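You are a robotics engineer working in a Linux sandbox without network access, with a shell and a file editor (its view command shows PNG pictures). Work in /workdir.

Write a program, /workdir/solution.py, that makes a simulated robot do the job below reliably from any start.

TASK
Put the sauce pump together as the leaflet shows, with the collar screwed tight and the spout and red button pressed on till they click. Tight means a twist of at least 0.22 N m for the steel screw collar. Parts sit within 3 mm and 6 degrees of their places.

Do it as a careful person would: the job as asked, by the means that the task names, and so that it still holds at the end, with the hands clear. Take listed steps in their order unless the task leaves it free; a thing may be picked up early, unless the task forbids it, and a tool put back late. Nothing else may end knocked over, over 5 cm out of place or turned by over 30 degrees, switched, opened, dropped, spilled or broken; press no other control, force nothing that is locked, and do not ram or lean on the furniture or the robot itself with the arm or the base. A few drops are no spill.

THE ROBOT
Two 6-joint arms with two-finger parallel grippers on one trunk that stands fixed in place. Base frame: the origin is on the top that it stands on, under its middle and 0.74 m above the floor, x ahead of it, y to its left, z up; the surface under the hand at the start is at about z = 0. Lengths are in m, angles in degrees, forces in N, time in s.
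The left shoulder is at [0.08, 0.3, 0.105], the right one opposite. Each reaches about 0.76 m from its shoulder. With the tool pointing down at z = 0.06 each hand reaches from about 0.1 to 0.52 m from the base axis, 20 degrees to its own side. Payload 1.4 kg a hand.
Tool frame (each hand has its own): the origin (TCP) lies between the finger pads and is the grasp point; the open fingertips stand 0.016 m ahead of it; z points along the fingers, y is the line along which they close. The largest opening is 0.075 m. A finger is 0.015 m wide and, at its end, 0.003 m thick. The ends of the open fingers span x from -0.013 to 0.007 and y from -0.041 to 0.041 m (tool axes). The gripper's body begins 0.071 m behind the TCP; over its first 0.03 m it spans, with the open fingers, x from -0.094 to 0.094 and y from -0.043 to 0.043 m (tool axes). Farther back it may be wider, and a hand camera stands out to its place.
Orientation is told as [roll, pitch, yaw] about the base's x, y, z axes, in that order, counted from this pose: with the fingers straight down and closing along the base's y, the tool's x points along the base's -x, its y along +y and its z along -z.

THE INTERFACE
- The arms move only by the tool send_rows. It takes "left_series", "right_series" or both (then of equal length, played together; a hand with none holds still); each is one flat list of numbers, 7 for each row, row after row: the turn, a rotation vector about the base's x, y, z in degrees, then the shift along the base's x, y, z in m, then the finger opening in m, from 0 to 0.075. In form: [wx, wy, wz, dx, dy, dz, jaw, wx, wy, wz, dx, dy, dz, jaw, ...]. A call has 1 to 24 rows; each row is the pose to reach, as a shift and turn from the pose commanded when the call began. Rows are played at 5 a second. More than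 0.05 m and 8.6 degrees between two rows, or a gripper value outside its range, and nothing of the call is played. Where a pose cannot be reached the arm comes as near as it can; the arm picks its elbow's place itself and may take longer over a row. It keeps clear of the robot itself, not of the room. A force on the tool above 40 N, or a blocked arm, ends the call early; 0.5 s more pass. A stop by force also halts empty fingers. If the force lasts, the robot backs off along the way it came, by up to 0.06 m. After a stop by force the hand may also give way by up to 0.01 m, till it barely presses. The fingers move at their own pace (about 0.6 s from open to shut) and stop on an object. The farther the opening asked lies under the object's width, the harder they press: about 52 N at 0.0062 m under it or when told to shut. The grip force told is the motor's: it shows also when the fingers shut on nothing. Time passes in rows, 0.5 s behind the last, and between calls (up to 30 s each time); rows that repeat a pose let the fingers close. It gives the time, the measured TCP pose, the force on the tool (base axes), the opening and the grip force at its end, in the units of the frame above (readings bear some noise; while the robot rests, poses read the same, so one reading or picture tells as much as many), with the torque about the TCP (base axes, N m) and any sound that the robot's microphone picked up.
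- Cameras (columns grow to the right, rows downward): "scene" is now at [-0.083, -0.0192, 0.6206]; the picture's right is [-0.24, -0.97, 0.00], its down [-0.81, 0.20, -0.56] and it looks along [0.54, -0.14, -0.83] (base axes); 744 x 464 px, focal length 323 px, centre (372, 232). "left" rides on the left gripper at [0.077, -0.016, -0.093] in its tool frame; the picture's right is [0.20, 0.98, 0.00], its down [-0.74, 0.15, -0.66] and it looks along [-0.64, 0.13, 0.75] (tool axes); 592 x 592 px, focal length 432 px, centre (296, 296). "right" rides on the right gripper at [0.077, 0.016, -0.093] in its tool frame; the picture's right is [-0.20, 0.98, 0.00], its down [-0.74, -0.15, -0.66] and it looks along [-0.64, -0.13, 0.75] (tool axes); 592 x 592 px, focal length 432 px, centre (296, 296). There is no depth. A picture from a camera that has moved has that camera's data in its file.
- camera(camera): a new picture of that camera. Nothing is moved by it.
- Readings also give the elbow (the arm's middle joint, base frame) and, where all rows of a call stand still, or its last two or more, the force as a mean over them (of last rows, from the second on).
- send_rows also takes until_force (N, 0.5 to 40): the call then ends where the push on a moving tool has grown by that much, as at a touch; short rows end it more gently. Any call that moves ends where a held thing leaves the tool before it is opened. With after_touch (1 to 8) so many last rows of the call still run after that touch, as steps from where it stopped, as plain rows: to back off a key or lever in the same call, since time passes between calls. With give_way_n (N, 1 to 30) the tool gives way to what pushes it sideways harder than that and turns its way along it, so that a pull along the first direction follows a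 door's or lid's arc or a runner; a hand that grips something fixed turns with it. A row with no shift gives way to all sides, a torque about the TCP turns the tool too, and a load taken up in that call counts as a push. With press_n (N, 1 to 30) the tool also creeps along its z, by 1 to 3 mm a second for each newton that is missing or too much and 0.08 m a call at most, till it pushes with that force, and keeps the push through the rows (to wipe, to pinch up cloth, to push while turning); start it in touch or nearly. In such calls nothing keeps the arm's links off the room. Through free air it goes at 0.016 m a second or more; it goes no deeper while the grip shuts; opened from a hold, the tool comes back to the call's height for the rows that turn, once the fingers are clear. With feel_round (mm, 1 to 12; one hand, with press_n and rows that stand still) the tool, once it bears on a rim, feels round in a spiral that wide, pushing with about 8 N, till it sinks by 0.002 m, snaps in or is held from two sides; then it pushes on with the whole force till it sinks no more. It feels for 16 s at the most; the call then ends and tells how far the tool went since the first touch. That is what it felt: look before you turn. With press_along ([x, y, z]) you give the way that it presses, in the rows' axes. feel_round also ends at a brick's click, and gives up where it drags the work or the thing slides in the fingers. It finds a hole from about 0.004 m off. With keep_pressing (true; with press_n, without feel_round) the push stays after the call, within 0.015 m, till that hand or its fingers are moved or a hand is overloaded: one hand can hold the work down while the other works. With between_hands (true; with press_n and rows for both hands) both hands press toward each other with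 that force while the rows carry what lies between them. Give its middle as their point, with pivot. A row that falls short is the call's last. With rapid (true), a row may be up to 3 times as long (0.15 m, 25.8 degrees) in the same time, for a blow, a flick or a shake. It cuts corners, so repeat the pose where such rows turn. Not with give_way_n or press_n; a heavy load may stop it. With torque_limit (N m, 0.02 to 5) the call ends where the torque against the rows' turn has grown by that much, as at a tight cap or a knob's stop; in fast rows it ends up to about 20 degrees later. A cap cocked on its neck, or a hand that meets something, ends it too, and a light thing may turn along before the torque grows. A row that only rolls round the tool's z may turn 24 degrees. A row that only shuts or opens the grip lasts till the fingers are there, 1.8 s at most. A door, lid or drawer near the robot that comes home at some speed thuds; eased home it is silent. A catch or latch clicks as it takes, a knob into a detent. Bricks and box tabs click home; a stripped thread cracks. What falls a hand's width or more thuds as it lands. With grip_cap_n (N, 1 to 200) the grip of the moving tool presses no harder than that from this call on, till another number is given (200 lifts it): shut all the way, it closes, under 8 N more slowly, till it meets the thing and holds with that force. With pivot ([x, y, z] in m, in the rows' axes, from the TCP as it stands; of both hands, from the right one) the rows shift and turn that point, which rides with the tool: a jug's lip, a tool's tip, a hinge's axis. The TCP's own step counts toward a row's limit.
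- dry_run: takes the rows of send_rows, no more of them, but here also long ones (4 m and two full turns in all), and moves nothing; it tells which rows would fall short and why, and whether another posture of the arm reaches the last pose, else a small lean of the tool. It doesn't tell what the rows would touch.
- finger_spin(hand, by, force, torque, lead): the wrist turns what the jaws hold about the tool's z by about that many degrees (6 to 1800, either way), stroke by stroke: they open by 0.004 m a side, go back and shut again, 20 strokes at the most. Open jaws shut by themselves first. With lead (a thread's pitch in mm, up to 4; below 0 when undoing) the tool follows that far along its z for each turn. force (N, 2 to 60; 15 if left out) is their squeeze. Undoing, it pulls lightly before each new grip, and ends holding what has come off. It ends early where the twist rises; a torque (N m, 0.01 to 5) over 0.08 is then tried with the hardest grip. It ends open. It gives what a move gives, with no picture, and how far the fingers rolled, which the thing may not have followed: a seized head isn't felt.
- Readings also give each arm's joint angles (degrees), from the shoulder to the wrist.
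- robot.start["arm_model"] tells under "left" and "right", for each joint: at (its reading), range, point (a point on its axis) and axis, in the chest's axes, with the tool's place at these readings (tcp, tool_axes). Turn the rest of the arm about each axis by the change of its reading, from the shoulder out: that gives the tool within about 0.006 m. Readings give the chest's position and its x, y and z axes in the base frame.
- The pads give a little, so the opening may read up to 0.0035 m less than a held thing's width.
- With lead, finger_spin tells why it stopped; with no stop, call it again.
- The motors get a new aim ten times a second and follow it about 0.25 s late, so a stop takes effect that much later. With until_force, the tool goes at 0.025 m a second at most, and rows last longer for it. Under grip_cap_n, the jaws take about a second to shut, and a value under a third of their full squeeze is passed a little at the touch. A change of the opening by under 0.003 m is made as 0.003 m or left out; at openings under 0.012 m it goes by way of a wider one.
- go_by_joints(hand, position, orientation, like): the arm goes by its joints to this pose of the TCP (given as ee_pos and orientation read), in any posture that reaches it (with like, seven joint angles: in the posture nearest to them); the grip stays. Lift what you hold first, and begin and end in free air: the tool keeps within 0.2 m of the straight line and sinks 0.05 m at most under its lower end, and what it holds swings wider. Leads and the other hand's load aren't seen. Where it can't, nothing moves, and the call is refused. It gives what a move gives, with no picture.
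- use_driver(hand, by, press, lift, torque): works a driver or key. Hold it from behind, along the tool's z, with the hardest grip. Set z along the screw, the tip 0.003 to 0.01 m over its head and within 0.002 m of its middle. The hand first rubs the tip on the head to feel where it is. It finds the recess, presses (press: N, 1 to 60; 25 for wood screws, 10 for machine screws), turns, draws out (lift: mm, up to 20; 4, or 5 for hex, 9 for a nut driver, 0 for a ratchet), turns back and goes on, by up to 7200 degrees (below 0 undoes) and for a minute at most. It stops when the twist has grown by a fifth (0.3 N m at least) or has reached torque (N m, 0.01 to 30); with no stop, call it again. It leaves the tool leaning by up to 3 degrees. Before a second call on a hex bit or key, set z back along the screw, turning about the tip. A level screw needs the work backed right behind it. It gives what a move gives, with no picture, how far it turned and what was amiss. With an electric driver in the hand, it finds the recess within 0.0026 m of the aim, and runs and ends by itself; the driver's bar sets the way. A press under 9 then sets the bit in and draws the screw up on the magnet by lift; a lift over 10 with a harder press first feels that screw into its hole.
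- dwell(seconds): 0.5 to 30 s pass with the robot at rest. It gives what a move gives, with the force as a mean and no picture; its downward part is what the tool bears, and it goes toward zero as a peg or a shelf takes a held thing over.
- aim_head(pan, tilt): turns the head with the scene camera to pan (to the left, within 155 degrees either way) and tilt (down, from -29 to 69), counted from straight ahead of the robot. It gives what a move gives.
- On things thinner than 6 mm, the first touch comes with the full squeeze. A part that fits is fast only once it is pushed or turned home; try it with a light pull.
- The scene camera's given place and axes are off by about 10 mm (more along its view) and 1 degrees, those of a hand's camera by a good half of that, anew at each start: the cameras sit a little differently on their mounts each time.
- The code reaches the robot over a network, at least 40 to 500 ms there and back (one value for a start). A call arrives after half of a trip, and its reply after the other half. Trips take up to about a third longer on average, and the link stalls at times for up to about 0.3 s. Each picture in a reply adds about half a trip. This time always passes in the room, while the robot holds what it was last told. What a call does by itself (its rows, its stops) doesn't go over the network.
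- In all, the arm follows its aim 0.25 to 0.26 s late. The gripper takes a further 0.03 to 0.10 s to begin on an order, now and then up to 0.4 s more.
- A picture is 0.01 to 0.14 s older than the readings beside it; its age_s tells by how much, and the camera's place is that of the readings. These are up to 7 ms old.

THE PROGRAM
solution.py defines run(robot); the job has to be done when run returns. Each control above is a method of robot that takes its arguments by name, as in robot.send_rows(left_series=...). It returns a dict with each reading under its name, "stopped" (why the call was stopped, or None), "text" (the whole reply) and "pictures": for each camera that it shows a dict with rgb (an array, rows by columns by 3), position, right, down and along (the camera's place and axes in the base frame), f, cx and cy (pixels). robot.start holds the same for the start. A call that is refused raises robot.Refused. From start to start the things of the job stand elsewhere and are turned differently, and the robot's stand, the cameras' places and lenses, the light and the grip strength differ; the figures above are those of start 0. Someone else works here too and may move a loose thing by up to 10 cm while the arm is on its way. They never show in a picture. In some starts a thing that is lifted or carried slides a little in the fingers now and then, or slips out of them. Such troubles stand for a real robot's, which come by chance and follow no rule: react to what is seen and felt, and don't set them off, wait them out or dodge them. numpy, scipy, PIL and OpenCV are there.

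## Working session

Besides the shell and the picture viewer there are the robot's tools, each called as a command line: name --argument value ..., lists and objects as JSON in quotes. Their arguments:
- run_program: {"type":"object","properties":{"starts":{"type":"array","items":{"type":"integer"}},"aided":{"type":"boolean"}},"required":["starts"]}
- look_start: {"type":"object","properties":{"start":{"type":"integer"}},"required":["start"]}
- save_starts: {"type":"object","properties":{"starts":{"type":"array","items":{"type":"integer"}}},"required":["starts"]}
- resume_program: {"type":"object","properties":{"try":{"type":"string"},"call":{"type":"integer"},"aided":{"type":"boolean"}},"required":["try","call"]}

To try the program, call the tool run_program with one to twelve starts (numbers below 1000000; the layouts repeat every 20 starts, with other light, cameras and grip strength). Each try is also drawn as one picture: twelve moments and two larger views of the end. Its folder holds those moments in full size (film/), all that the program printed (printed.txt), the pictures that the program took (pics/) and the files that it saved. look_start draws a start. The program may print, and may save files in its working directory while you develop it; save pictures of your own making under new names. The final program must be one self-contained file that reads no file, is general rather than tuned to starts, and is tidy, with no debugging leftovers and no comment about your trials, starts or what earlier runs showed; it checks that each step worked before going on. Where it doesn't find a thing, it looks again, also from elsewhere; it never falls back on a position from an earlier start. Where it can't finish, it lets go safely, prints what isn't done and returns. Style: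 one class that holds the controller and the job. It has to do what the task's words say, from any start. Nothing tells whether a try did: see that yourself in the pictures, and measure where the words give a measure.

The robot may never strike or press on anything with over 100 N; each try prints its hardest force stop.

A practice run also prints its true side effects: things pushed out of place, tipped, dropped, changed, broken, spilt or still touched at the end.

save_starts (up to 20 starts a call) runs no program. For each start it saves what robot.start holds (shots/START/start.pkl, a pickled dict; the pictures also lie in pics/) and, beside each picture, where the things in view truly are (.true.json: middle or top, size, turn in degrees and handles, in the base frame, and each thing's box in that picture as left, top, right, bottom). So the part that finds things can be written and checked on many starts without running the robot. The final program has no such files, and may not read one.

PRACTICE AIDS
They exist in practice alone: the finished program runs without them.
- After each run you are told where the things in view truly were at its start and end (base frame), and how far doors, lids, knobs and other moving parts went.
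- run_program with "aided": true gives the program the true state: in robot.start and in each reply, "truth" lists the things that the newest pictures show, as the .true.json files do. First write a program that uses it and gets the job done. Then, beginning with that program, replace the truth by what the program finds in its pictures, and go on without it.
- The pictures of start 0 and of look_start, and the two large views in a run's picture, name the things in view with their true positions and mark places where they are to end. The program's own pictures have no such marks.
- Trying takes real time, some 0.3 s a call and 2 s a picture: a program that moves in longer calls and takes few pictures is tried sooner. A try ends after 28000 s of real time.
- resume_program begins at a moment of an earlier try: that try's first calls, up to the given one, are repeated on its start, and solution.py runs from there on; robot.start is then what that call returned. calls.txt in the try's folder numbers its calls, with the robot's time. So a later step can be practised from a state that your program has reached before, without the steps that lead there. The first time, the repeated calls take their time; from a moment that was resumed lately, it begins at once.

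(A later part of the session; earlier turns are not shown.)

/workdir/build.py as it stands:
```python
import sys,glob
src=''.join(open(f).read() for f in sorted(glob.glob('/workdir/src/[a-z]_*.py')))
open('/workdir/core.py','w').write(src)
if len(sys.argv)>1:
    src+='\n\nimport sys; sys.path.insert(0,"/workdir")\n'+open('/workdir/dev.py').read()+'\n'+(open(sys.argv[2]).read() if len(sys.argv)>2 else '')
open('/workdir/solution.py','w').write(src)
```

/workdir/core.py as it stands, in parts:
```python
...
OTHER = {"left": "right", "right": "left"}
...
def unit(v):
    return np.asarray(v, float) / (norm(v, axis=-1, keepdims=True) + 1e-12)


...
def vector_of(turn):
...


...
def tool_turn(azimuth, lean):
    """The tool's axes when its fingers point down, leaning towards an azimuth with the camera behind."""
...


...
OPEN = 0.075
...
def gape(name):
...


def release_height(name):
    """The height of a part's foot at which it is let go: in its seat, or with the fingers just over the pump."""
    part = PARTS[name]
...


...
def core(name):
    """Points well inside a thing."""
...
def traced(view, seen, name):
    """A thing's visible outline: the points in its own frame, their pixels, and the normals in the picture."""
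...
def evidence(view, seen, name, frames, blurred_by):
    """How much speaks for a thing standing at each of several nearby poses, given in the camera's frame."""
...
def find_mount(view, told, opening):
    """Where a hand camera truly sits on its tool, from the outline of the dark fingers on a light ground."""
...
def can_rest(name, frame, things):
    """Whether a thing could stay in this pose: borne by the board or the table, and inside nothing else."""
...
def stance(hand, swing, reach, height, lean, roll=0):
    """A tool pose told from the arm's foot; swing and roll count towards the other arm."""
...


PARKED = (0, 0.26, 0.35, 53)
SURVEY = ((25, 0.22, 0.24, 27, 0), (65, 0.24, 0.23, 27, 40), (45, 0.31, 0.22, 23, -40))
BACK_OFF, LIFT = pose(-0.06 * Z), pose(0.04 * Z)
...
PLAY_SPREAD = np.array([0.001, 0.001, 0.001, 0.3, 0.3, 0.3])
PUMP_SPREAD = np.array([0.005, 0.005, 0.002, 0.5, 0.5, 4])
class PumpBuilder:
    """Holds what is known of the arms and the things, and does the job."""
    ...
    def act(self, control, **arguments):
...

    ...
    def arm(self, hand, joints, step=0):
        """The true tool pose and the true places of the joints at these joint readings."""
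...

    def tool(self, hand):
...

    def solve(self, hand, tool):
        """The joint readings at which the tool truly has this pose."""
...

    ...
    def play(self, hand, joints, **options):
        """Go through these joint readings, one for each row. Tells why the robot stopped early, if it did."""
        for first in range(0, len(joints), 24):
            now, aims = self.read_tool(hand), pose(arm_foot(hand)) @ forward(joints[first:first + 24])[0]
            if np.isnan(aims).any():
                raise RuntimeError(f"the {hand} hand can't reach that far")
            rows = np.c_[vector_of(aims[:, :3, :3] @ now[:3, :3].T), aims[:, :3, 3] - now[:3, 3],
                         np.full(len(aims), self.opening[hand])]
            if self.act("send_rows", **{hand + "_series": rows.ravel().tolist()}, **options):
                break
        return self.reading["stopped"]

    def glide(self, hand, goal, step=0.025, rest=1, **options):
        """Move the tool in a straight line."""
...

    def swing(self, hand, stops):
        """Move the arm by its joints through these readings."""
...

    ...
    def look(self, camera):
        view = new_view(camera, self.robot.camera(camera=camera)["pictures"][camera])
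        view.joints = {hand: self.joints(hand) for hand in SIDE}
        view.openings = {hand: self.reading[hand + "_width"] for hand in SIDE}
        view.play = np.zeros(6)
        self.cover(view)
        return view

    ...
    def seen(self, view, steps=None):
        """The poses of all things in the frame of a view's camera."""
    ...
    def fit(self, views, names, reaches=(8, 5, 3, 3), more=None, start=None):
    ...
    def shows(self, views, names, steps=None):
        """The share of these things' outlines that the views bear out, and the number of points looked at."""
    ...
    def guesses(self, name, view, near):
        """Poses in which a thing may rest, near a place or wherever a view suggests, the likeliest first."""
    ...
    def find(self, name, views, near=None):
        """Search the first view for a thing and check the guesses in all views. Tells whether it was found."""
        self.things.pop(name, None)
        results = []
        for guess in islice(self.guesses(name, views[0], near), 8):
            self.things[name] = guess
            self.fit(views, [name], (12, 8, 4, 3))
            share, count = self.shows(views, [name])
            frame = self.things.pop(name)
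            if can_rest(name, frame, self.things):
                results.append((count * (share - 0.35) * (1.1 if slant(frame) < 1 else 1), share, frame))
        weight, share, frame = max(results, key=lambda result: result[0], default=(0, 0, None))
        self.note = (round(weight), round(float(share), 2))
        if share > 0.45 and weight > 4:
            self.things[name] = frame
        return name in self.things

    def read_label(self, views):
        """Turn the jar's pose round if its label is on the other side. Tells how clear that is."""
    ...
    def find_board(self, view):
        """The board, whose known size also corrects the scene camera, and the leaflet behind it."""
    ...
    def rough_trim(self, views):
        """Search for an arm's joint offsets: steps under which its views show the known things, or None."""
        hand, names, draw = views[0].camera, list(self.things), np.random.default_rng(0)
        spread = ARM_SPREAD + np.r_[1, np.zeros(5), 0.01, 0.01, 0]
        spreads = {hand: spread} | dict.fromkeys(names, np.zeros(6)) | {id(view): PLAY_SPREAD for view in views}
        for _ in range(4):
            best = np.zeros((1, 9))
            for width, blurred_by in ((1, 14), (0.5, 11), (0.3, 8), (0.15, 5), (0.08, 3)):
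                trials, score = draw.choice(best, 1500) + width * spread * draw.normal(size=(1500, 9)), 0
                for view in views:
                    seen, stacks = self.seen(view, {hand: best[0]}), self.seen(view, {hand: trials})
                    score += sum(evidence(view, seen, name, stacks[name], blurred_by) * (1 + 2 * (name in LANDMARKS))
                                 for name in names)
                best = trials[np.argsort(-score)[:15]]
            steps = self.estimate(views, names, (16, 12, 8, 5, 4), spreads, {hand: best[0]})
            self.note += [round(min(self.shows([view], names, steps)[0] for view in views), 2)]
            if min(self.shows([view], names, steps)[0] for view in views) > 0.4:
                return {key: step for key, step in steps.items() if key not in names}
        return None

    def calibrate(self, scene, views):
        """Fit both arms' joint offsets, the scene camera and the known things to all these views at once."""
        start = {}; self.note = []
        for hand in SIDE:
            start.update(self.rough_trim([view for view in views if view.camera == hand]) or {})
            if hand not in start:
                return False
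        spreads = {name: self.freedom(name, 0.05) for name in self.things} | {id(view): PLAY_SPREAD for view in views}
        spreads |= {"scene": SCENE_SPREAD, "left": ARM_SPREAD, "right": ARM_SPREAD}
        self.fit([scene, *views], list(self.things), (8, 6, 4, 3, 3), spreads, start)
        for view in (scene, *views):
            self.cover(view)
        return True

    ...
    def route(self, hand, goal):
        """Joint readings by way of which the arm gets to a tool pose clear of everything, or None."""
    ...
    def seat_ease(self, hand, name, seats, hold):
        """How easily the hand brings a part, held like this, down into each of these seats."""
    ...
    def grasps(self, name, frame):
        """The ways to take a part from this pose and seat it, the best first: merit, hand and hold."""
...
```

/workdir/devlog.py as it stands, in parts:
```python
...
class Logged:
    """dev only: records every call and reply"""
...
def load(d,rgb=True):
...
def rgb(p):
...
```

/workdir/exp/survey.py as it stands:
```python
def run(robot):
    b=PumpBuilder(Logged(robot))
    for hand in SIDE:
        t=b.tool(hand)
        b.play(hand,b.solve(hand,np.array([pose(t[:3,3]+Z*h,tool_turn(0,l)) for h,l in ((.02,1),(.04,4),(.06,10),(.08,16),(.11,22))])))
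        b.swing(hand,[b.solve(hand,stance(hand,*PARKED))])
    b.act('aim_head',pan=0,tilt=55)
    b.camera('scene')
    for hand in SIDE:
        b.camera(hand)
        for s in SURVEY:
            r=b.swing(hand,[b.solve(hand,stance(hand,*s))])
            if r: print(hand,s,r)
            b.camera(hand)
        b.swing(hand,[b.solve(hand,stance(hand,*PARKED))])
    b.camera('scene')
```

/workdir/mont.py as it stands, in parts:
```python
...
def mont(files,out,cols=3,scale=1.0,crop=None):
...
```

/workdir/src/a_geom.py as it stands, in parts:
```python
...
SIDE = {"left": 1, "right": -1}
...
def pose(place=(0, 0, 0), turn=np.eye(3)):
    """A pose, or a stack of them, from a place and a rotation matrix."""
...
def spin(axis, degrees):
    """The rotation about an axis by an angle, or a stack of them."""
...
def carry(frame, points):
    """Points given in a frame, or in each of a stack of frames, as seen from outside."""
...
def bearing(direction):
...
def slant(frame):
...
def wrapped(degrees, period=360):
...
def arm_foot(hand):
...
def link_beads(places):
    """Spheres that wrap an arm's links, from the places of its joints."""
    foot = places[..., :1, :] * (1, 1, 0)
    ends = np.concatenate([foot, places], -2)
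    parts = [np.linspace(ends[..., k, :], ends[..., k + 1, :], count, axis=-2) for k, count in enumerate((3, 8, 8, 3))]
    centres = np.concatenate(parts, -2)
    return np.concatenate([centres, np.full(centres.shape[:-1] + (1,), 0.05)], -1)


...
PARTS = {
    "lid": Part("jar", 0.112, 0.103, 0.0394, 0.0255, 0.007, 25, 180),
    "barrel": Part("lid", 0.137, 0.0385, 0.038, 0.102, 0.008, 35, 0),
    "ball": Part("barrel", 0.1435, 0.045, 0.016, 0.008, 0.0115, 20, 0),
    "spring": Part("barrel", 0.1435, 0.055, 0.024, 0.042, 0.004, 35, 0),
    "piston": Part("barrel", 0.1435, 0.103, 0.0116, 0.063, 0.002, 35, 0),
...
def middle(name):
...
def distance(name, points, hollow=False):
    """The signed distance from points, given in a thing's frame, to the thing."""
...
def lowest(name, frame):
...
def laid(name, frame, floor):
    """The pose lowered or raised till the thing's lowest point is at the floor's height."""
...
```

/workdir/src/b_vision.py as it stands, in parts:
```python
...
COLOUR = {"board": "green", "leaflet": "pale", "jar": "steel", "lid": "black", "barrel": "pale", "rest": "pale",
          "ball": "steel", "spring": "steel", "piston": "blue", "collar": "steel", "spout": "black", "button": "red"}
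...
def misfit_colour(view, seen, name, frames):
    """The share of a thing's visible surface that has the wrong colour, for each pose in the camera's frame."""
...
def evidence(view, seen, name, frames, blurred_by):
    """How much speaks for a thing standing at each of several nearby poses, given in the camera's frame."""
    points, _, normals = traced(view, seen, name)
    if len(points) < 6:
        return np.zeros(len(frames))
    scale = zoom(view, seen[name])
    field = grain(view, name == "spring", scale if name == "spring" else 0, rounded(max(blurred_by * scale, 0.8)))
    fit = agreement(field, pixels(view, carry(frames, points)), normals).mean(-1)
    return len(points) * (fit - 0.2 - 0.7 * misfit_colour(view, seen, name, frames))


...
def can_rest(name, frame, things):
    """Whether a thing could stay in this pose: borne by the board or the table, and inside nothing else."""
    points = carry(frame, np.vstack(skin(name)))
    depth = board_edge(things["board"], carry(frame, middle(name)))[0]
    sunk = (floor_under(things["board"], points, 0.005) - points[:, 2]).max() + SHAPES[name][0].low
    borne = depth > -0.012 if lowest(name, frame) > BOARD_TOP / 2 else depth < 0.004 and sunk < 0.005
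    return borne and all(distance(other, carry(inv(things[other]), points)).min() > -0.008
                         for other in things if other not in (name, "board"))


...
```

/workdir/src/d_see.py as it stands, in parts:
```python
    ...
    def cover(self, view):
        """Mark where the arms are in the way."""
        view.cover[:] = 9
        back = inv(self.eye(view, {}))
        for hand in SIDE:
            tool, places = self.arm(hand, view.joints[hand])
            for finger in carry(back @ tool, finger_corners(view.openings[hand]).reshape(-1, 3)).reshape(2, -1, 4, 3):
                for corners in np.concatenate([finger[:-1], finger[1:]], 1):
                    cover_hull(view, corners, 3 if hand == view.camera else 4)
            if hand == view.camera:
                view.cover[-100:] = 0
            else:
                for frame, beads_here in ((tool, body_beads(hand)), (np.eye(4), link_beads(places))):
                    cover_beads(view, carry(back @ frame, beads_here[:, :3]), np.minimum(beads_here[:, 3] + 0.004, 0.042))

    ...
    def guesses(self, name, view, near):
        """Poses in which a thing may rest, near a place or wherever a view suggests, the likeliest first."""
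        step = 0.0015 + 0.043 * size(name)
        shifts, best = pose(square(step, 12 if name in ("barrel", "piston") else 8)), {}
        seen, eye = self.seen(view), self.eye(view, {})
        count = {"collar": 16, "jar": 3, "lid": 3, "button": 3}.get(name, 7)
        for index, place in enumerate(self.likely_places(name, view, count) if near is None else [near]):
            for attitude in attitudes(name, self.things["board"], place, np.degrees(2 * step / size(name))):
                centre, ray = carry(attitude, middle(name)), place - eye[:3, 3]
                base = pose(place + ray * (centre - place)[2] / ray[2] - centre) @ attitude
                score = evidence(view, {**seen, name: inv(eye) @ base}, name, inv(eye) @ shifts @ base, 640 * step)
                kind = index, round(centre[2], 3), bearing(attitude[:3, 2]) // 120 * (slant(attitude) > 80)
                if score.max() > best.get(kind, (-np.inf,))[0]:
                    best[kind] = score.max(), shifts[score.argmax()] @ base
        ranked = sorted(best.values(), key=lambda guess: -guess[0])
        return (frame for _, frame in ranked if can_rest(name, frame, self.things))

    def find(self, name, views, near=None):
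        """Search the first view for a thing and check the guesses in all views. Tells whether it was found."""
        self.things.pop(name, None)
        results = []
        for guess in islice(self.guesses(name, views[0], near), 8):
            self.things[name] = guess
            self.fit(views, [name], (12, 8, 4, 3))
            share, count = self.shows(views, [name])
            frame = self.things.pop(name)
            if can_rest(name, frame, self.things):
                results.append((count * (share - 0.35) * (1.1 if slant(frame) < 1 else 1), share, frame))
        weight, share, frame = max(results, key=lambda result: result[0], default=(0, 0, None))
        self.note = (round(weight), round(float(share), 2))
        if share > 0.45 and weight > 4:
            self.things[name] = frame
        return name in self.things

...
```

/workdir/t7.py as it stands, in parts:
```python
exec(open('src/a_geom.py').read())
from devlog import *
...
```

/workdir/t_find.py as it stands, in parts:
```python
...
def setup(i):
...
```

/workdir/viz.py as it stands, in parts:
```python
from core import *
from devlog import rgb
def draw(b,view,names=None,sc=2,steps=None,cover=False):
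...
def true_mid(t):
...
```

View /workdir/v/m.png

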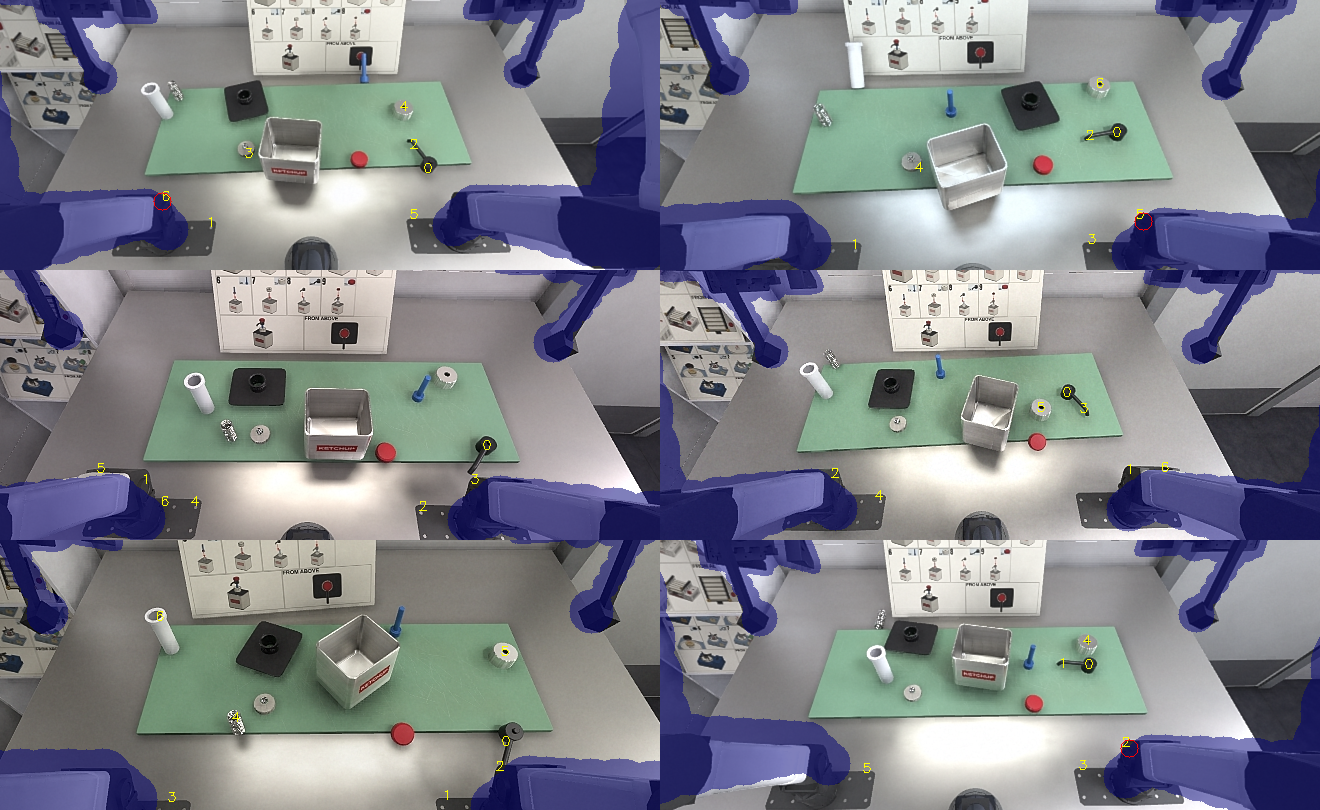

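```bash
cd /workdir && export OMP_NUM_THREADS=1 OPENBLAS_NUM_THREADS=1 && cat > t_x.py <<'E'
from t_find import *
for i in (14,15,18):
    b,V,th=setup(i)
    T=pickle.load(open(f'v/things{i}.pkl','rb'))
    for n in ('lid','jar','button','piston'):
        if n in T: b.things[n]=T[n]
    tm=true_mid(th['spout']); print(i)
    for g in list(islice(b.guesses('spout',V[0],None),8)):
        b.things['spout']=g; e0=norm(carry(g,middle('spout'))-tm)*1000
        ev=evidence(V[0],b.seen(V[0]),'spout',b.seen(V[0])['spout'][None],3)
        b.fit(V,['spout'],(12,8,4,3)); F=b.things['spout']
        print('  e0 %d yaw %d tilt %d ev %.1f -> e %d'%(e0,wrapped(bearing(g[:3,0])-th['spout']['yaw']),slant(g),ev[0],norm(carry(F,middle('spout'))-tm)*1000),[tuple(np.round(b.shows([v],['spout']),1).tolist()) for v in V],can_rest('spout',F,b.things)); b.things.pop('spout')
E
python3 t_x.py
```

```text
14
  e0 85 yaw 40 tilt 0 ev 2.3 -> e 80 [(0.4, 31.0), (0.0, 0.0), (0.0, 0.0), (0.0, 44.0), (0.0, 0.0), (0.0, 0.0), (0.0, 0.0)] True
  e0 93 yaw 34 tilt 15 ev 2.8 -> e 90 [(0.5, 27.0), (0.0, 0.0), (0.0, 0.0), (0.0, 33.0), (0.0, 0.0), (0.0, 0.0), (0.0, 0.0)] True
  e0 93 yaw 54 tilt 15 ev 2.4 -> e 89 [(0.5, 28.0), (0.0, 0.0), (0.0, 0.0), (0.0, 35.0), (0.0, 0.0), (0.0, 0.0), (0.0, 0.0)] True
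  e0 90 yaw 82 tilt 15 ev 3.1 -> e 88 [(0.7, 23.0), (0.0, 0.0), (0.0, 0.0), (0.0, 33.0), (0.0, 0.0), (0.0, 0.0), (0.0, 0.0)] True
  e0 92 yaw 68 tilt 15 ev 2.8 -> e 88 [(0.6, 24.0), (0.0, 0.0), (0.0, 0.0), (0.0, 35.0), (0.0, 0.0), (0.0, 0.0), (0.0, 0.0)] True
  e0 87 yaw 104 tilt 15 ev 2.9 -> e 87 [(0.7, 20.0), (0.0, 0.0), (0.0, 0.0), (0.0, 37.0), (0.0, 0.0), (0.0, 0.0), (0.0, 0.0)] True
  e0 91 yaw 75 tilt 15 ev 2.6 -> e 89 [(0.6, 22.0), (0.0, 0.0), (0.0, 0.0), (0.0, 33.0), (0.0, 0.0), (0.0, 0.0), (0.0, 0.0)] True
  e0 89 yaw 89 tilt 15 ev 2.7 -> e 88 [(0.7, 21.0), (0.0, 0.0), (0.0, 0.0), (0.0, 34.0), (0.0, 0.0), (0.0, 0.0), (0.0, 0.0)] True
15
  e0 230 yaw 1 tilt 0 ev 0.2 -> e 230 [(0.3, 37.0), (0.0, 0.0), (0.0, 0.0), (0.0, 43.0), (0.0, 0.0), (0.0, 0.0), (0.0, 0.0)] True
  e0 583 yaw -126 tilt 0 ev 0.7 -> e 582 [(0.3, 28.0), (0.0, 0.0), (0.0, 0.0), (0.0, 0.0), (0.0, 0.0), (0.0, 0.0), (0.0, 74.0)] True
  e0 582 yaw -127 tilt 15 ev 3.3 -> e 581 [(0.6, 32.0), (0.0, 0.0), (0.0, 0.0), (0.0, 0.0), (0.0, 0.0), (0.0, 0.0), (0.0, 53.0)] True
  e0 231 yaw 14 tilt 15 ev -0.8 -> e 231 [(0.3, 36.0), (0.0, 0.0), (0.0, 0.0), (0.0, 32.0), (0.0, 0.0), (0.0, 0.0), (0.0, 0.0)] True
  e0 578 yaw -20 tilt 15 ev 0.6 -> e 576 [(0.4, 28.0), (0.0, 0.0), (0.0, 0.0), (0.0, 0.0), (0.0, 0.0), (0.0, 0.0), (0.0, 18.0)] True
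  e0 578 yaw -47 tilt 15 ev 0.5 -> e 577 [(0.4, 28.0), (0.0, 0.0), (0.0, 0.0), (0.0, 0.0), (0.0, 0.0), (0.0, 0.0), (0.0, 24.0)] True
  e0 231 yaw 21 tilt 15 ev -1.2 -> e 233 [(0.4, 31.0), (0.0, 0.0), (0.0, 0.0), (0.0, 34.0), (0.0, 0.0), (0.0, 0.0), (0.0, 0.0)] True
  e0 580 yaw -75 tilt 15 ev 0.9 -> e 579 [(0.4, 28.0), (0.0, 0.0), (0.0, 0.0), (0.0, 0.0), (0.0, 0.0), (0.0, 0.0), (0.0, 30.0)] True
18
  e0 205 yaw 152 tilt 15 ev 4.0 -> e 208 [(0.8, 9.0), (0.0, 0.0), (0.0, 0.0), (0.0, 0.0), (0.0, 0.0), (0.0, 0.0), (0.0, 0.0)] True
  e0 204 yaw 82 tilt 0 ev 3.2 -> e 205 [(0.7, 11.0), (0.0, 0.0), (0.0, 0.0), (0.0, 0.0), (0.0, 0.0), (0.0, 0.0), (0.0, 0.0)] True
  e0 205 yaw -174 tilt 15 ev 3.9 -> e 207 [(0.9, 8.0), (0.0, 0.0), (0.0, 0.0), (0.0, 0.0), (0.0, 0.0), (0.0, 0.0), (0.0, 0.0)] True
  e0 207 yaw 124 tilt 15 ev 3.8 -> e 210 [(0.9, 8.0), (0.0, 0.0), (0.0, 0.0), (0.0, 0.0), (0.0, 0.0), (0.0, 0.0), (0.0, 0.0)] True
  e0 208 yaw 96 tilt 15 ev 3.7 -> e 211 [(0.9, 8.0), (0.0, 0.0), (0.0, 0.0), (0.0, 0.0), (0.0, 0.0), (0.0, 0.0), (0.0, 0.0)] True
  e0 206 yaw 145 tilt 15 ev 3.9 -> e 208 [(0.8, 10.0), (0.0, 0.0), (0.0, 0.0), (0.0, 0.0), (0.0, 0.0), (0.0, 0.0), (0.0, 0.0)] True
  e0 207 yaw 83 tilt 15 ev 4.0 -> e 210 [(0.8, 10.0), (0.0, 0.0), (0.0, 0.0), (0.0, 0.0), (0.0, 0.0), (0.0, 0.0), (0.0, 0.0)] True
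  e0 207 yaw 117 tilt 15 ev 3.7 -> e 210 [(0.8, 10.0), (0.0, 0.0), (0.0, 0.0), (0.0, 0.0), (0.0, 0.0), (0.0, 0.0), (0.0, 0.0)] True
```

```bash
cd /workdir && export OMP_NUM_THREADS=1 OPENBLAS_NUM_THREADS=1 && python3 - <<'E'
s=open('src/d_see.py').read()
s=s.replace("""kind = index, round(centre[2], 3), bearing(attitude[:3, 2]) // 120 * (slant(attitude) > 80)""","""kind = index, lowest(name, attitude) > 0.006, slant(attitude) // 12, slant(attitude) > 80 and bearing(attitude[:3, 2]) // 120""")
s=s.replace("""np.minimum(beads_here[:, 3] + 0.004, 0.042))""","""beads_here[:, 3] + 0.003)""")
open('src/d_see.py','w').write(s)
s=open('src/b_vision.py').read()
s=s.replace("""    return len(points) * (fit - 0.2 - 0.7 * misfit_colour(view, seen, name, frames))""","""    par = 0.2 if COLOUR[name] in ("pale", "steel", "green") else -0.05
    return len(points) * (fit - par - 0.7 * misfit_colour(view, seen, name, frames))""")
open('src/b_vision.py','w').write(s)
s=open('src/a_geom.py').read()
s=s.replace("""    return np.concatenate([centres, np.full(centres.shape[:-1] + (1,), 0.05)], -1)""","""    radii = np.r_[np.full(4, 0.055), np.full(len(centres.swapaxes(0, -2)) - 4, 0.04)]
    return np.concatenate([centres, 0 * centres[..., :1] + radii[:, None]], -1)""")
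open('src/a_geom.py','w').write(s)
E
python3 build.py && python3 t_find.py
```

```text
0 lid 0.83 (0.74) jar 0.80 but 0.83 pis 0.70 spo 0.70 bar 0.78 col 0.80 res 0.91 spr 0.69 **e7 t-0 y0 11s
1 lid 0.85 (0.03) jar 0.76 but 0.72 pis 0.81 spout:NONE(2, 0.62) bar 0.81 col 0.86 res 0.74 spr 0.72 12s
2 lid 0.66 (0.20) jar 0.71 but 0.76 pis 0.80 spo 0.68 bar 0.77 col 0.71 res 0.87 spr 0.61 9s
3 lid 0.85 (0.05) jar 0.77 but 0.81 pis 0.74 spo 0.83 **e646 t18 y58 bar 0.86 col 0.65 res 0.86 spr 0.66 11s
4 lid 0.73 (0.27) jar 0.78 but 0.86 pis 0.85 spo 0.70 bar 0.75 col 0.62 res 0.89 spr 0.51 10s
5 lid 0.86 (0.46) jar 0.74 but 0.64 piston:NONE(0, 0.0) spout:NONE(-13, 0.23) bar 0.83 col 0.74 res 0.92 spr 0.72 9s
6 lid 0.86 (0.62) jar 0.75 but 0.78 pis 0.90 spo 0.59 bar 0.79 col 0.82 res 0.87 spr 0.46 12s
7 lid 0.84 (0.51) jar 0.83 but 0.82 pis 0.82 spout:NONE(2, 0.44) bar 0.87 col 0.74 res 0.93 spr 0.77 12s
8 lid 0.85 (0.07) jar 0.79 but 0.82 pis 0.70 spo 0.59 **e4 t0 y2 bar 0.87 col 0.63 res 0.90 spr 0.46 11s
9 lid 0.81 (0.65) jar 0.79 but 0.84 pis 0.84 spo 0.80 bar 0.86 col 0.72 res 0.90 spr 0.52 10s
10 lid 0.84 (0.83) jar 0.77 but 0.84 pis 0.83 spo 0.55 bar 0.87 col 0.78 res 0.90 spr 0.70 10s
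11 lid 0.86 (0.14) jar 0.81 but 0.87 pis 0.79 spo 0.68 bar 0.88 collar:NONE(14, 0.39) res 0.88 spr 0.64 11s
12 lid 0.79 (0.55) jar 0.87 but 0.79 pis 0.86 spo 0.68 bar 0.85 col 0.73 res 0.87 spr 0.54 11s
13 lid 0.85 (0.14) jar 0.83 but 0.76 pis 0.91 spo 0.61 bar 0.76 **e4 t-0 y0 col 0.73 res 0.90 spring:NONE(10, 0.41) 11s
14 lid 0.85 (0.59) jar 0.83 but 0.89 pis 0.84 spo 0.55 bar 0.91 col 0.67 res 0.88 spr 0.70 10s
15 lid 0.86 (0.24) jar 0.79 but 0.89 pis 0.81 spo 0.65 bar 0.86 col 0.85 res 0.92 spr 0.65 10s
16 lid 0.83 (0.77) jar 0.76 but 0.85 pis 0.74 spo 0.54 **e8 t-1 y-1 bar 0.85 col 0.78 res 0.92 spr 0.66 12s
17 lid 0.85 (0.17) jar 0.81 but 0.75 pis 0.83 spo 0.74 bar 0.74 col 0.68 res 0.88 spr 0.63 12s
18 lid 0.77 (0.90) jar 0.73 but 0.87 pis 0.89 spo 0.65 bar 0.87 col 0.76 res 0.90 spr 0.74 9s
19 lid 0.82 (0.22) jar 0.81 but 0.76 pis 0.80 spo 0.72 bar 0.79 col 0.66 res 0.92 spr 0.61 11s
```

```bash
cd /workdir && export OMP_NUM_THREADS=1 OPENBLAS_NUM_THREADS=1 && python3 - <<'E'
s=open('src/d_see.py').read()
s=s.replace("""beads_here[:, 3] + 0.003)""","""np.minimum(beads_here[:, 3] + 0.003, 0.043))""")
s=s.replace("if share > 0.45 and weight > 4:","if share > 0.45 and weight > 6:")
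open('src/d_see.py','w').write(s)
s=open('src/b_vision.py').read()
s=s.replace("""    return borne and all(distance(other""","""    clear = min(norm((points - arm_foot(hand))[:, :2], axis=1).min() for hand in SIDE) > 0.055
    return borne and clear and all(distance(other""")
s=s.replace("""carry(inv(things[other]), points)).min() > -0.008
                         for other""","""carry(inv(things[other]), points)).min() > -0.008
                                   for other""")
open('src/b_vision.py','w').write(s)
E
python3 build.py && python3 t_find.py | grep -E 'NONE|\*\*'
cat > t_plan.py <<'E'
from t_find import *
def two(i):
    b,V,th=setup(i); b.things=pickle.load(open(f'v/things{i}.pkl','rb')); t=time.time()
    if 'rest' in b.things: b.things['ball']=pose(Z*.010)@b.things['rest']
    b.things['jar']=laid('jar',pose(b.things['jar'][:3,3],spin(Z,bearing(b.things['jar'][:3,0]))),.012)
    b.built=['jar']; o=f"{i} jar{(b.things['jar'][:2,3]*100).round()}"
    for n in PARTS:
        if n in b.things:
            m,h,hold=b.grasps(n,b.things[n]); o+=f" {n[:3]} {h[0]}{m:.2f}/{180-slant(hold):.0f}"
        b.things[n]=b.things['jar']@pose(Z*PARTS[n].seat); b.built.append(n)
    return o+f' {time.time()-t:.0f}s'
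if __name__=='__main__':
  with Pool(2) as p:
    for s in p.imap(two,list(map(int,sys.argv[1:])) or range(20)): print(s,flush=True)
E
python3 t_plan.py
```

```text
0 lid 0.83 (0.74) jar 0.80 but 0.83 pis 0.70 spo 0.70 bar 0.78 col 0.80 res 0.91 spr 0.69 **e7 t-0 y0 11s
5 lid 0.86 (0.46) jar 0.74 but 0.64 piston:NONE(0, 0.0) spout:NONE(-22, 0.24) bar 0.83 col 0.74 res 0.92 spr 0.72 9s
8 lid 0.85 (0.07) jar 0.79 but 0.82 pis 0.70 spo 0.59 **e4 t0 y2 bar 0.87 col 0.63 res 0.90 spr 0.46 11s
11 lid 0.86 (0.14) jar 0.81 but 0.87 pis 0.79 spo 0.68 bar 0.88 collar:NONE(14, 0.39) res 0.88 spr 0.64 11s
13 lid 0.85 (0.14) jar 0.83 but 0.76 pis 0.91 spo 0.61 bar 0.76 **e4 t-0 y0 col 0.73 res 0.90 spring:NONE(10, 0.41) 11s
16 lid 0.83 (0.77) jar 0.76 but 0.85 pis 0.74 spo 0.60 **e8 t-1 y-1 bar 0.85 col 0.78 res 0.92 spr 0.66 12s
0 jar[ 31. -11.] lid l0.96/30 bar l0.91/45 bal r0.23/15 spr l0.00/10 pis r1.00/35 col r0.88/35 spo r0.93/35 but r0.38/30 1s
1 jar[15. -7.] lid r0.98/25 bar l0.95/40 bal l0.22/20 spr l1.00/35 pis r1.00/35 col l0.93/35 spo r0.03/25 but r1.00/35 2s
2 jar[29. 11.] lid l0.99/25 bar l0.96/40 bal l0.23/15 spr l1.00/35 pis l0.96/35 col r0.96/35 spo l1.00/35 but r0.95/40 1s
3 jar[15. -2.] lid r0.99/25 bar r0.96/35 bal r0.24/10 spr l1.00/35 pis l1.00/35 col r1.00/30 spo l0.00/25 but r0.96/35 1s
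4 jar[26. -5.] lid l0.97/25 bar l0.65/60 bal r0.23/15 spr l1.00/35 pis l1.00/35 col r1.00/30 spo l0.77/45 but r0.97/35 1s
5 jar[22.  4.] lid l0.94/25 bar l0.95/40 bal l0.23/15 spr l1.00/35 col r1.00/30 but r0.99/35 1s
6 jar[ 38. -24.] lid r1.00/25 bar l0.00/25 bal r0.24/10 spr l0.73/60 pis r0.99/35 col r0.94/30 spo l0.00/25 but r1.00/35 1s
7 jar[18. -9.] lid l0.97/25 bar l0.95/40 bal r0.23/15 spr l0.00/10 pis l0.00/10 col r0.96/35 spo l0.00/25 but l0.00/10 1s
8 jar[15. -3.] lid l1.00/25 bar r0.95/40 bal l0.23/15 spr l0.98/35 pis r1.00/35 col r1.00/30 spo l0.00/25 but l0.87/40 2s
9 jar[ 28. -13.] lid r0.91/35 bar l0.91/45 bal r0.23/15 spr l0.00/10 pis r1.00/35 col l0.73/40 spo l0.00/25 but r0.99/35 1s
10 jar[31. -1.] lid l0.98/25 bar l0.96/40 bal r0.23/15 spr l1.00/35 pis l1.00/35 col r1.00/30 spo r0.54/40 but r0.98/35 2s
11 jar[22. -4.] lid r1.00/25 bar r0.96/40 bal l0.22/20 spr l1.00/35 pis r1.00/35 spo r0.97/35 but l0.91/45 1s
12 jar[22. -5.] lid l1.00/25 bar l0.96/40 bal l0.23/15 spr r0.99/35 pis l1.00/35 col r0.99/30 spo l0.00/25 but r0.99/35 1s
13 jar[21.  1.] lid r0.96/25 bar l0.71/60 bal l0.21/20 pis l1.00/35 col r1.00/30 spo l0.00/25 but r0.98/35 1s
14 jar[22. -5.] lid r0.99/25 bar l0.95/40 bal r0.23/15 spr r0.99/35 pis r1.00/35 col r1.00/30 spo l0.46/55 but r0.95/35 2s
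15 jar[25. -2.] lid l0.98/25 bar l0.96/40 bal l0.22/20 spr l0.99/35 pis l1.00/35 col r0.97/30 spo r1.00/35 but r0.30/30 1s
16 jar[32. -8.] lid r0.99/25 bar l0.96/40 bal r0.23/15 spr r1.00/35 pis r1.00/35 col r1.00/30 spo l0.00/10 but r0.50/30 1s
17 jar[18. -1.] lid l0.95/30 bar l0.00/10 bal l0.23/15 spr l1.00/35 pis r1.00/35 col r1.00/30 spo l0.00/25 but r0.78/40 1s
18 jar[33. -2.] lid l0.96/25 bar l1.00/35 bal l0.23/15 spr l0.00/10 pis r0.98/35 col r1.00/30 spo r0.93/35 but r0.98/35 1s
19 jar[21. -7.] lid l0.99/25 bar l0.00/10 bal l0.21/20 spr l0.65/70 pis r1.00/35 col r1.00/30 spo l0.00/25 but r1.00/35 1s
```

```bash
cd /workdir && export OMP_NUM_THREADS=1 OPENBLAS_NUM_THREADS=1 && cat > build.py <<'E'
import sys,glob,re
src=''.join(open(f).read() for f in sorted(glob.glob('/workdir/src/[a-z]_*.py')))
open('/workdir/core.py','w').write(src+'\n'+open('/workdir/dev.py').read())
if len(sys.argv)>1:
    src+='\n\nimport sys; sys.path.insert(0,"/workdir")\n'+open('/workdir/dev.py').read()+'\n'+(open(sys.argv[2]).read() if len(sys.argv)>2 else '')
else:
    src=''.join(l for l in src.splitlines(True) if not l.rstrip().endswith('# dev'))
open('/workdir/solution.py','w').write(src)
E
cat > dev.py <<'E'
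from devlog import Logged
import pickle, os
np.set_printoptions(suppress=True,precision=1,linewidth=200)
def _say(self,*a):
    if isinstance(self.robot,Logged):
        with open('dev.txt','a') as f: print(f"[{self.robot.n} {self.reading['t']:.0f}s]",*a,file=f)
    elif os.environ.get('SAY'): print(*a)
def _state(self): return {k:v for k,v in self.__dict__.items() if k not in('robot','reading','views','note')}
def _mark(self,tag):
    if isinstance(self.robot,Logged):
        pickle.dump(_state(self),open(f'st_{tag}.pkl','wb')); self.say('MARK',tag)
def _draw(b,view,names=None,sc=2,steps=None,cover=False):
    im=view.rgb[:,:,::-1].astype(np.uint8).copy()
    if cover: im[view.cover<5]=im[view.cover<5]//2+np.uint8([60,0,0])
    im=cv2.resize(im,None,fx=sc,fy=sc,interpolation=cv2.INTER_CUBIC); seen=b.seen(view,steps)
    for n in names or seen:
        for u in traced(view,seen,n)[1]: cv2.circle(im,tuple(np.round(((u+.5)*sc-.5)*16).astype(int)),int(16*.45*max(1,sc/2)),(255,0,255),-1,cv2.LINE_AA,4)
    return im
def _snap(self,views,tag,names=None):
    if isinstance(self.robot,Logged):
        cv2.imwrite(f'd_{self.robot.n:03d}_{tag}.jpg',np.hstack([cv2.resize(_draw(self,v,names,sc=1),(592,592)) if v.camera=='scene' else _draw(self,v,names,sc=1) for v in views]))
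        pickle.dump((_state(self),[{k:w for k,w in v.__dict__.items() if k not in('rgb','layers','cover')} for v in views]),open(f'd_{self.robot.n:03d}_{tag}.pkl','wb'))
def _resume(robot,path):
    b=PumpBuilder.__new__(PumpBuilder); b.__dict__.update(pickle.load(open(path,'rb'))); b.robot=Logged(robot); b.reading=robot.start; return b
def _tell(self,hand,tag=''):
    r=self.reading; self.say(tag,'tcp',self.tool(hand)[:3,3]*1000,'F',np.array(r[hand+'_contact_force']),'T',np.array(r[hand+'_wrist_torque'])*100,'w %.1f g %.0f'%(r[hand+'_width']*1000,r[hand+'_grasp_force']),'|',r['text'][:400].replace('\n',' '))
PumpBuilder.say=_say; PumpBuilder.mark=_mark; PumpBuilder.snap=_snap; PumpBuilder.tell=_tell
E
python3 - <<'E'
s=open('/workdir/src/d_see.py').read()
s=s.replace("        self.note = (round(weight), round(float(share), 2))\n","        self.note = (round(weight), round(float(share), 2))  # dev\n        self.say('find', name, self.note)  # dev\n")
s=s.replace("for view in views), 2)]\n","for view in views), 2)]  # dev\n")
s=s.replace("        start = {}; self.note = []\n","        start = {}\n        self.note = []  # dev\n")
s=s.replace("        view.play = np.zeros(6)\n","        view.play = np.zeros(6)\n        view.n = getattr(self.robot, 'n', 0)  # dev\n")
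open('/workdir/src/d_see.py','w').write(s)
s=open('/workdir/viz.py').read()
s=s.replace("from core import *","from core import *\nimport core")
open('/workdir/viz.py','w').write(s)
E
cat > src/f_job.py <<'E'

    # ---- skills

    def travel(self, hand, goal):
        """Bring the tool to a pose through free air."""
        stops = self.route(hand, goal)
        if stops is None or self.swing(hand, stops):
            raise RuntimeError(f"the {hand} hand finds no free way")

    def park(self, hand):
        if norm((self.tool(hand) - stance(hand, *PARKED))[:3, 3]) > 0.02:
            self.travel(hand, stance(hand, *PARKED))

    def grip(self, hand, opening, **options):
        """Open or shut the fingers where they are. Tells how far apart they end."""
        self.opening[hand] = opening
        self.act("send_rows", **{hand + "_series": [0, 0, 0, 0, 0, 0, opening] * 2}, **options)
        return self.reading[hand + "_width"]

    def survey(self):
        """Lift the arms out of the way, calibrate them and find the things."""
        for hand in SIDE:
            place = self.tool(hand)[:3, 3]
            rising = pose(place + np.linspace(0.02, 0.11, 5)[:, None] * Z, tool_turn(0, [1, 4, 10, 16, 22]))
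            self.play(hand, self.solve(hand, rising))
            self.swing(hand, [self.solve(hand, stance(hand, *PARKED))])
        self.act("aim_head", pan=0, tilt=55)
        views = []
        for hand in SIDE:
            self.mount[hand] = find_mount(self.look(hand), self.told_mount[hand], self.reading[hand + "_width"])[0]
            for numbers in SURVEY:
                self.swing(hand, [self.solve(hand, stance(hand, *numbers))])
                views.append(self.look(hand))
            self.swing(hand, [self.solve(hand, stance(hand, *PARKED))])
        scene = self.look("scene")
        if not (self.find_board(scene) and self.find("lid", [scene]) and self.find("jar", [scene]) and self.calibrate(scene, views)):
            raise RuntimeError("the work place isn't as expected")
        for name in ("lid", "jar", "button", "piston", "spout", "barrel", "collar", "rest", "spring"):
            self.find(name, [scene, *views])
        self.things["ball"] = pose(0.01 * Z) @ self.things["rest"]
        self.read_label([scene, *views])
        self.built = ["jar"]
        self.snap([scene, views[0], views[3]], 'survey')  # dev

    def take(self, name):
        """Pick a part up in a way that lets it be seated."""
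        merit, hand, hold = self.grasps(name, self.things[name])
        self.say('take', name, hand, round(merit, 2), 'lean', 180 - slant(hold))  # dev
        self.park(OTHER[hand])
        self.opening[hand] = gape(name)
        self.travel(hand, self.things[name] @ hold @ BACK_OFF)
        view = self.look(hand)
        before = self.things[name]  # dev
        self.fit([view], [name], (16, 10, 6, 4, 3), {id(view): PLAY_SPREAD})
        self.say('seen', self.shows([view], [name]), (self.things[name] - before)[:3, 3] * 1000, view.play * 1000)  # dev
        self.snap([view], 'take_' + name)  # dev
        frame = self.tool(hand) @ self.mount[hand] @ self.seen(view)[name]
        goal = self.things[name] @ hold
        goal[:3, 3] += (frame - self.things[name])[:3, 3]
        self.glide(hand, goal @ pose(-0.008 * Z), 0.015)
        self.glide(hand, goal, 0.005)
        self.say('at', (self.tool(hand) - goal)[:3, 3] * 1000)  # dev
        self.grip(hand, 0)
        self.tell(hand, 'shut')  # dev
        grip = inv(self.tool(hand)) @ frame
        self.load = SimpleNamespace(hand=hand, name=name, grip=pose(-carry(grip, PARTS[name].pinch * Z) * Y) @ grip)
        del self.things[name]
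        self.glide(hand, LIFT @ self.tool(hand), 0.012)

    def watch(self, hand, spot, other):
        """Have the idle hand look at a spot from the side, clear of the other arm at these joint readings."""
        azimuth, lean, far = np.array(list(product(np.arange(-120, 130, 10), (30, 40, 50), (0.21, 0.25, 0.3)))).T
        turns = tool_turn(azimuth, lean)
        tools = pose(spot, turns) @ pose(-carry(self.mount[hand], far[:, None] * unit((0, -0.25, 1))))
        across = np.abs(np.sin(np.radians(azimuth - bearing(self.arm(OTHER[hand], other[0])[0][:3, 2]))))
        ease = np.minimum.reduce([self.ease(hand, tools @ pose(0.015 * Z), OPEN, other=joints) for joints in other])
        merit = ease * (0.3 + across) * (0.6 - far) * (1 - np.abs(lean - 40) / 200)
        self.opening[hand] = OPEN
        self.say('watch', hand, np.round(ease[merit.argmax()], 2), azimuth[merit.argmax()], lean[merit.argmax()], far[merit.argmax()], across[merit.argmax()].round(2))  # dev
        if norm((tools[merit.argmax()] - self.tool(hand))[:3, 3]) > 0.01:
            self.travel(hand, tools[merit.argmax()])

    def aim(self, height):
        """The tool pose that holds the part straight over its base, with its foot at this height on the jar."""
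        hand, name, jar = self.load.hand, self.load.name, self.things["jar"]
        base, held = inv(jar) @ self.things[PARTS[name].base], inv(jar) @ self.tool(hand) @ self.load.grip
        mouth = carry(base, 2 * middle(PARTS[name].base))
        yaw = bearing(held[:3, 0])
        yaw -= wrapped(yaw, PARTS[name].period) if PARTS[name].period else 0
        return jar @ pose((*mouth[:2], height), spin(Z, yaw)) @ inv(self.load.grip)

    def bring(self):
        """Carry the held part over the pump and steer it there by both hands' cameras."""
        hand, name, part = self.load.hand, self.load.name, PARTS[self.load.name]
        seats, hold = self.seats(name), inv(self.load.grip)
        tools = seats @ pose((part.entry + 0.02) * Z) @ hold
        roll = np.nan_to_num(np.abs(self.solve(hand, tools)[:, 4:]).sum(-1))
        best = (self.seat_ease(hand, name, seats, hold) * (1 - roll / 500)).argmax()
        self.travel(hand, tools[best])
        low = seats[best] @ pose(release_height(name) * Z) @ hold
        self.watch(OTHER[hand], carry(self.things["jar"], (part.entry + 0.01) * Z), self.solve(hand, np.array([tools[best], low])))
        self.steer(0.007)

    def steer(self, gap, rounds=3):
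        hand, name, part = self.load.hand, self.load.name, PARTS[self.load.name]
        for count in range(rounds):
            views = [self.look(hand), self.look(OTHER[hand])]
            before = self.load.grip, self.things['jar']  # dev
            self.fit(views, [name, *self.built], (14, 9, 6, 4, 3, 3), {"pump": PUMP_SPREAD, id(views[1]): 2 * PLAY_SPREAD})
            goal = self.aim(part.entry + gap)
            miss = (goal @ self.load.grip - self.tool(hand) @ self.load.grip)[:3, 3]
            self.say('steer', 'miss', miss * 1000, vector_of(goal @ inv(self.tool(hand))), 'grip', (self.load.grip - before[0])[:3, 3] * 1000, vector_of(self.load.grip @ inv(before[0])), 'jar', (self.things['jar'] - before[1])[:3, 3] * 1000, np.array([[self.shows([v], [n])[0] for v in views] for n in (name, part.base)]).ravel() * 100)  # dev
            self.snap(views, 'steer_' + name)  # dev
            if norm(miss[:2]) < 0.0007 and abs(miss[2]) < 0.003:
                break
            self.glide(hand, goal, 0.006)
E
cat > exp/e1.py <<'E'
def run(robot):
    b=PumpBuilder(Logged(robot))
    b.survey(); b.mark('survey')
    b.take('lid'); b.mark('took')
    b.bring(); b.mark('lid_over')
E
python3 build.py dev exp/e1.py
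```

```text
(no output)
```

run_program --starts '[10]' --aided true

```text
start 10: the program ran to its end; ended at 66 s after 39 calls; force stops 0; side effects: none; picture: runs/007_start10/film.png
truly, at the start (base frame, m): steel pump jar middle [0.31, -0.01, 0.068], turned -90.0 degrees; black pump lid middle [0.424, 0.192, 0.029], turned -107.0 degrees; white pump barrel middle [0.448, 0.306, 0.065], turned 61.0 degrees; steel valve ball middle [0.265, 0.14, 0.03], turned -90.0 degrees; steel spring middle [0.214, 0.07, 0.04], turned 158.0 degrees; blue piston middle [0.455, 0.041, 0.052], turned 158.0 degrees; steel screw collar middle [0.375, -0.233, 0.025], turned 19.0 degrees; black pump spout middle [0.319, -0.377, 0.029], turned -26.0 degrees; red push button middle [0.224, -0.137, 0.02], turned -34.0 degrees; ball rest middle [0.265, 0.14, 0.018], turned -90.0 degrees; green prep board middle [0.34, -0.01, 0.006], turned -90.0 degrees; sauce pump leaflet middle [0.61, -0.01, 0.133], turned -90.0 degrees
truly, at the end (base frame, m): steel pump jar middle [0.31, -0.01, 0.068], turned -90.0 degrees; black pump lid middle [0.422, 0.194, 0.029], turned -109.0 degrees; white pump barrel middle [0.448, 0.306, 0.065], turned 61.0 degrees; steel valve ball middle [0.265, 0.14, 0.03], turned -90.0 degrees; steel spring middle [0.214, 0.07, 0.04], turned 158.0 degrees; blue piston middle [0.455, 0.041, 0.052], turned 158.0 degrees; steel screw collar middle [0.375, -0.233, 0.025], turned 19.0 degrees; black pump spout middle [0.319, -0.377, 0.029], turned -26.0 degrees; red push button middle [0.224, -0.137, 0.02], turned -34.0 degrees; green prep board middle [0.34, -0.01, 0.006], turned -90.0 degrees; ball rest middle [0.265, 0.14, 0.018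], turned -90.0 degrees; sauce pump leaflet middle [0.61, -0.01, 0.133], turned -90.0 degrees
```

```bash
cd /workdir && cat runs/007_start10/dev.txt | tail -14; ls runs/007_start10; cat runs/007_start10/printed.txt | tail -5
```

```text
[22 29s] find collar (169, 0.78)
[22 29s] find rest (92, 0.88)
[22 29s] find spring (70, 0.62)
[22 29s] MARK survey
[22 29s] take lid left 0.98 lean 24.99999999997459
[24 48s] seen (np.float64(0.8199747409711338), np.float64(437.0)) [-1.6 -3.3  0. ] [   0.     0.     2.6 -431.5   13.2    2. ]
[26 51s] at [ 0.4 -0.   0.5]
[27 52s] shut tcp [421.9 192.4  41.3] F [-0.4  0.7  0.4] T [-1. -7.  0.] w 38.1 g 50 | t: 52.2 left_ee_pos: [0.4226, 0.1927, 0.0433] left_orientation: [-0.9, -26.0, -35.4] left_contact_force: [-0.4, 0.7, 0.4] left_mean force: [-0.59, 0.42, 0.48] left_wrist_torque: [-0.01, -0.07, 0.0] left_width: 0.0381 left_grasp_force: 50.2 left_joint angles: [14.3, 13.0, 0.0, 109.9, 32.9, 80.0, -19.2] left_elbow: [0.137, 0.28, 0.362] right_ee_pos: [0.3213, -0.3005, 0.3488] right_orientation: [-0.5
[28 54s] MARK took
[29 58s] watch right 1.0 70.0 40.0 0.25 1.0
[32 61s] steer miss [  0.4  -0.6 -15. ] [-1.5  0.8  0.4] grip [ 0.1  0.7 -0.4] [-1.6 -0.  -0.2] jar [-0.8 -2.2 -1. ] [ 2.9  0.  50.2 78.4]
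[35 63s] steer miss [ 1.3 -2.9  4.4] [-0.9 -2.3 -1. ] grip [ 2.7 -0.3 -2.1] [0.5 1.8 0.7] jar [-1.   0.3  2.1] [ 2.1  0.  64.9 68.1]
[38 64s] steer miss [ 4.8 -0.5 -3. ] [-0.2 -1.3  0.6] grip [ 2.2 -0.7 -2.3] [0.3 1.2 1. ] jar [ 1.5  0.2 -1.4] [ 2.1  0.9 42.9 77. ]
[39 66s] MARK lid_over
calls.txt
d_022_survey.jpg
d_022_survey.pkl
d_024_take_lid.jpg
d_024_take_lid.pkl
d_032_steer_lid.jpg
d_032_steer_lid.pkl
d_035_steer_lid.jpg
d_035_steer_lid.pkl
d_038_steer_lid.jpg
d_038_steer_lid.pkl
dev.txt
film
film.png
log.pkl
pics
printed.txt
solution.py
st_lid_over.pkl
st_survey.pkl
st_took.pkl
```

```bash
cd /workdir && cat > lg.py <<'E'
import sys,numpy as np
from devlog import load
np.set_printoptions(suppress=True,precision=1,linewidth=200)
L=load(sys.argv[1],False); h=sys.argv[2]; a,b=int(sys.argv[3]),int(sys.argv[4])
for n,nm,kw,r in L:
    if a<=n<=b and 't' in r:
        first=r['text'].split('\nt:')[0] if not r['text'].startswith('t:') else ''
        rest=[l for l in r['text'].split('\n') if not l.startswith(('left_','right_','t:','chest','head'))]
        print(n,nm[:4],{k:(len(v)//7 if 'series' in k else v) for k,v in kw.items()},'t%.1f'%r['t'],np.array(r[h+'_ee_pos'])*1000,'F',np.array(r[h+'_contact_force']),'T',np.array(r[h+'_wrist_torque'])*100,'w%.1f g%.0f'%(r[h+'_width']*1000,r[h+'_grasp_force']),r['stopped'] or '',' '.join(rest)[:int(sys.argv[5]) if len(sys.argv)>5 else 300])
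E
python3 lg.py runs/007_start10 left 23 30; python3 -c "
from mont import mont
d='runs/007_start10/'
import cv2
mont([cv2.imread(d+'d_024_take_lid.jpg'),cv2.imread(d+'d_032_steer_lid.jpg')[:,:592],cv2.imread(d+'d_032_steer_lid.jpg')[:,592:]],'v/m.png',3,0.85)"
```

```text
23 send {'left_series': 12} t48.1 [404.2 211.1 105.2] F [-1.9  0.4 -1.7] T [ 0. -5.  1.] w68.8 g0  left joints allow a turn about the tool's z of: [100.0, -140.0]
25 send {'left_series': 5} t49.9 [418.8 195.8  50.1] F [0.4 0.1 0.5] T [-1.  2.  1.] w68.8 g0  left joints allow a turn about the tool's z of: [100.0, -140.0]
26 send {'left_series': 3} t51.1 [422.3 193.5  43.6] F [ 0.5 -0.2  0.7] T [ 0.  4. -5.] w68.8 g0  left joints allow a turn about the tool's z of: [100.0, -140.0]
27 send {'left_series': 2} t52.2 [422.6 192.7  43.3] F [-0.4  0.7  0.4] T [-1. -7.  0.] w38.1 g50  left joints allow a turn about the tool's z of: [100.0, -140.0]
28 send {'left_series': 5} t54.0 [419.7 193.6  74.5] F [ 0.   1.2 -0.8] T [ 0.  4. -1.] w0.0 g35 stopped in row 5 (left hand): the held thing left the tool; the commanded pose is now the measured one left joints allow a turn about the tool's z of: [100.0, -140.0] stopped in row 5 (left hand): the held thing left the tool; the commanded pose is now the measured one
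29 send {'left_series': 15} t57.6 [310.4  -9.3 178.2] F [-0.6  0.9 -1.2] T [-2. -2. -1.] w0.0 g34  left joints allow a turn about the tool's z of: [160.0, -80.0]
30 send {'right_series': 14} t61.1 [310.4  -9.4 178.3] F [-0.4  0.5  0.6] T [-2. -3. -3.] w0.0 g35  right joints allow a turn about the tool's z of: [160.0, -90.0]
```

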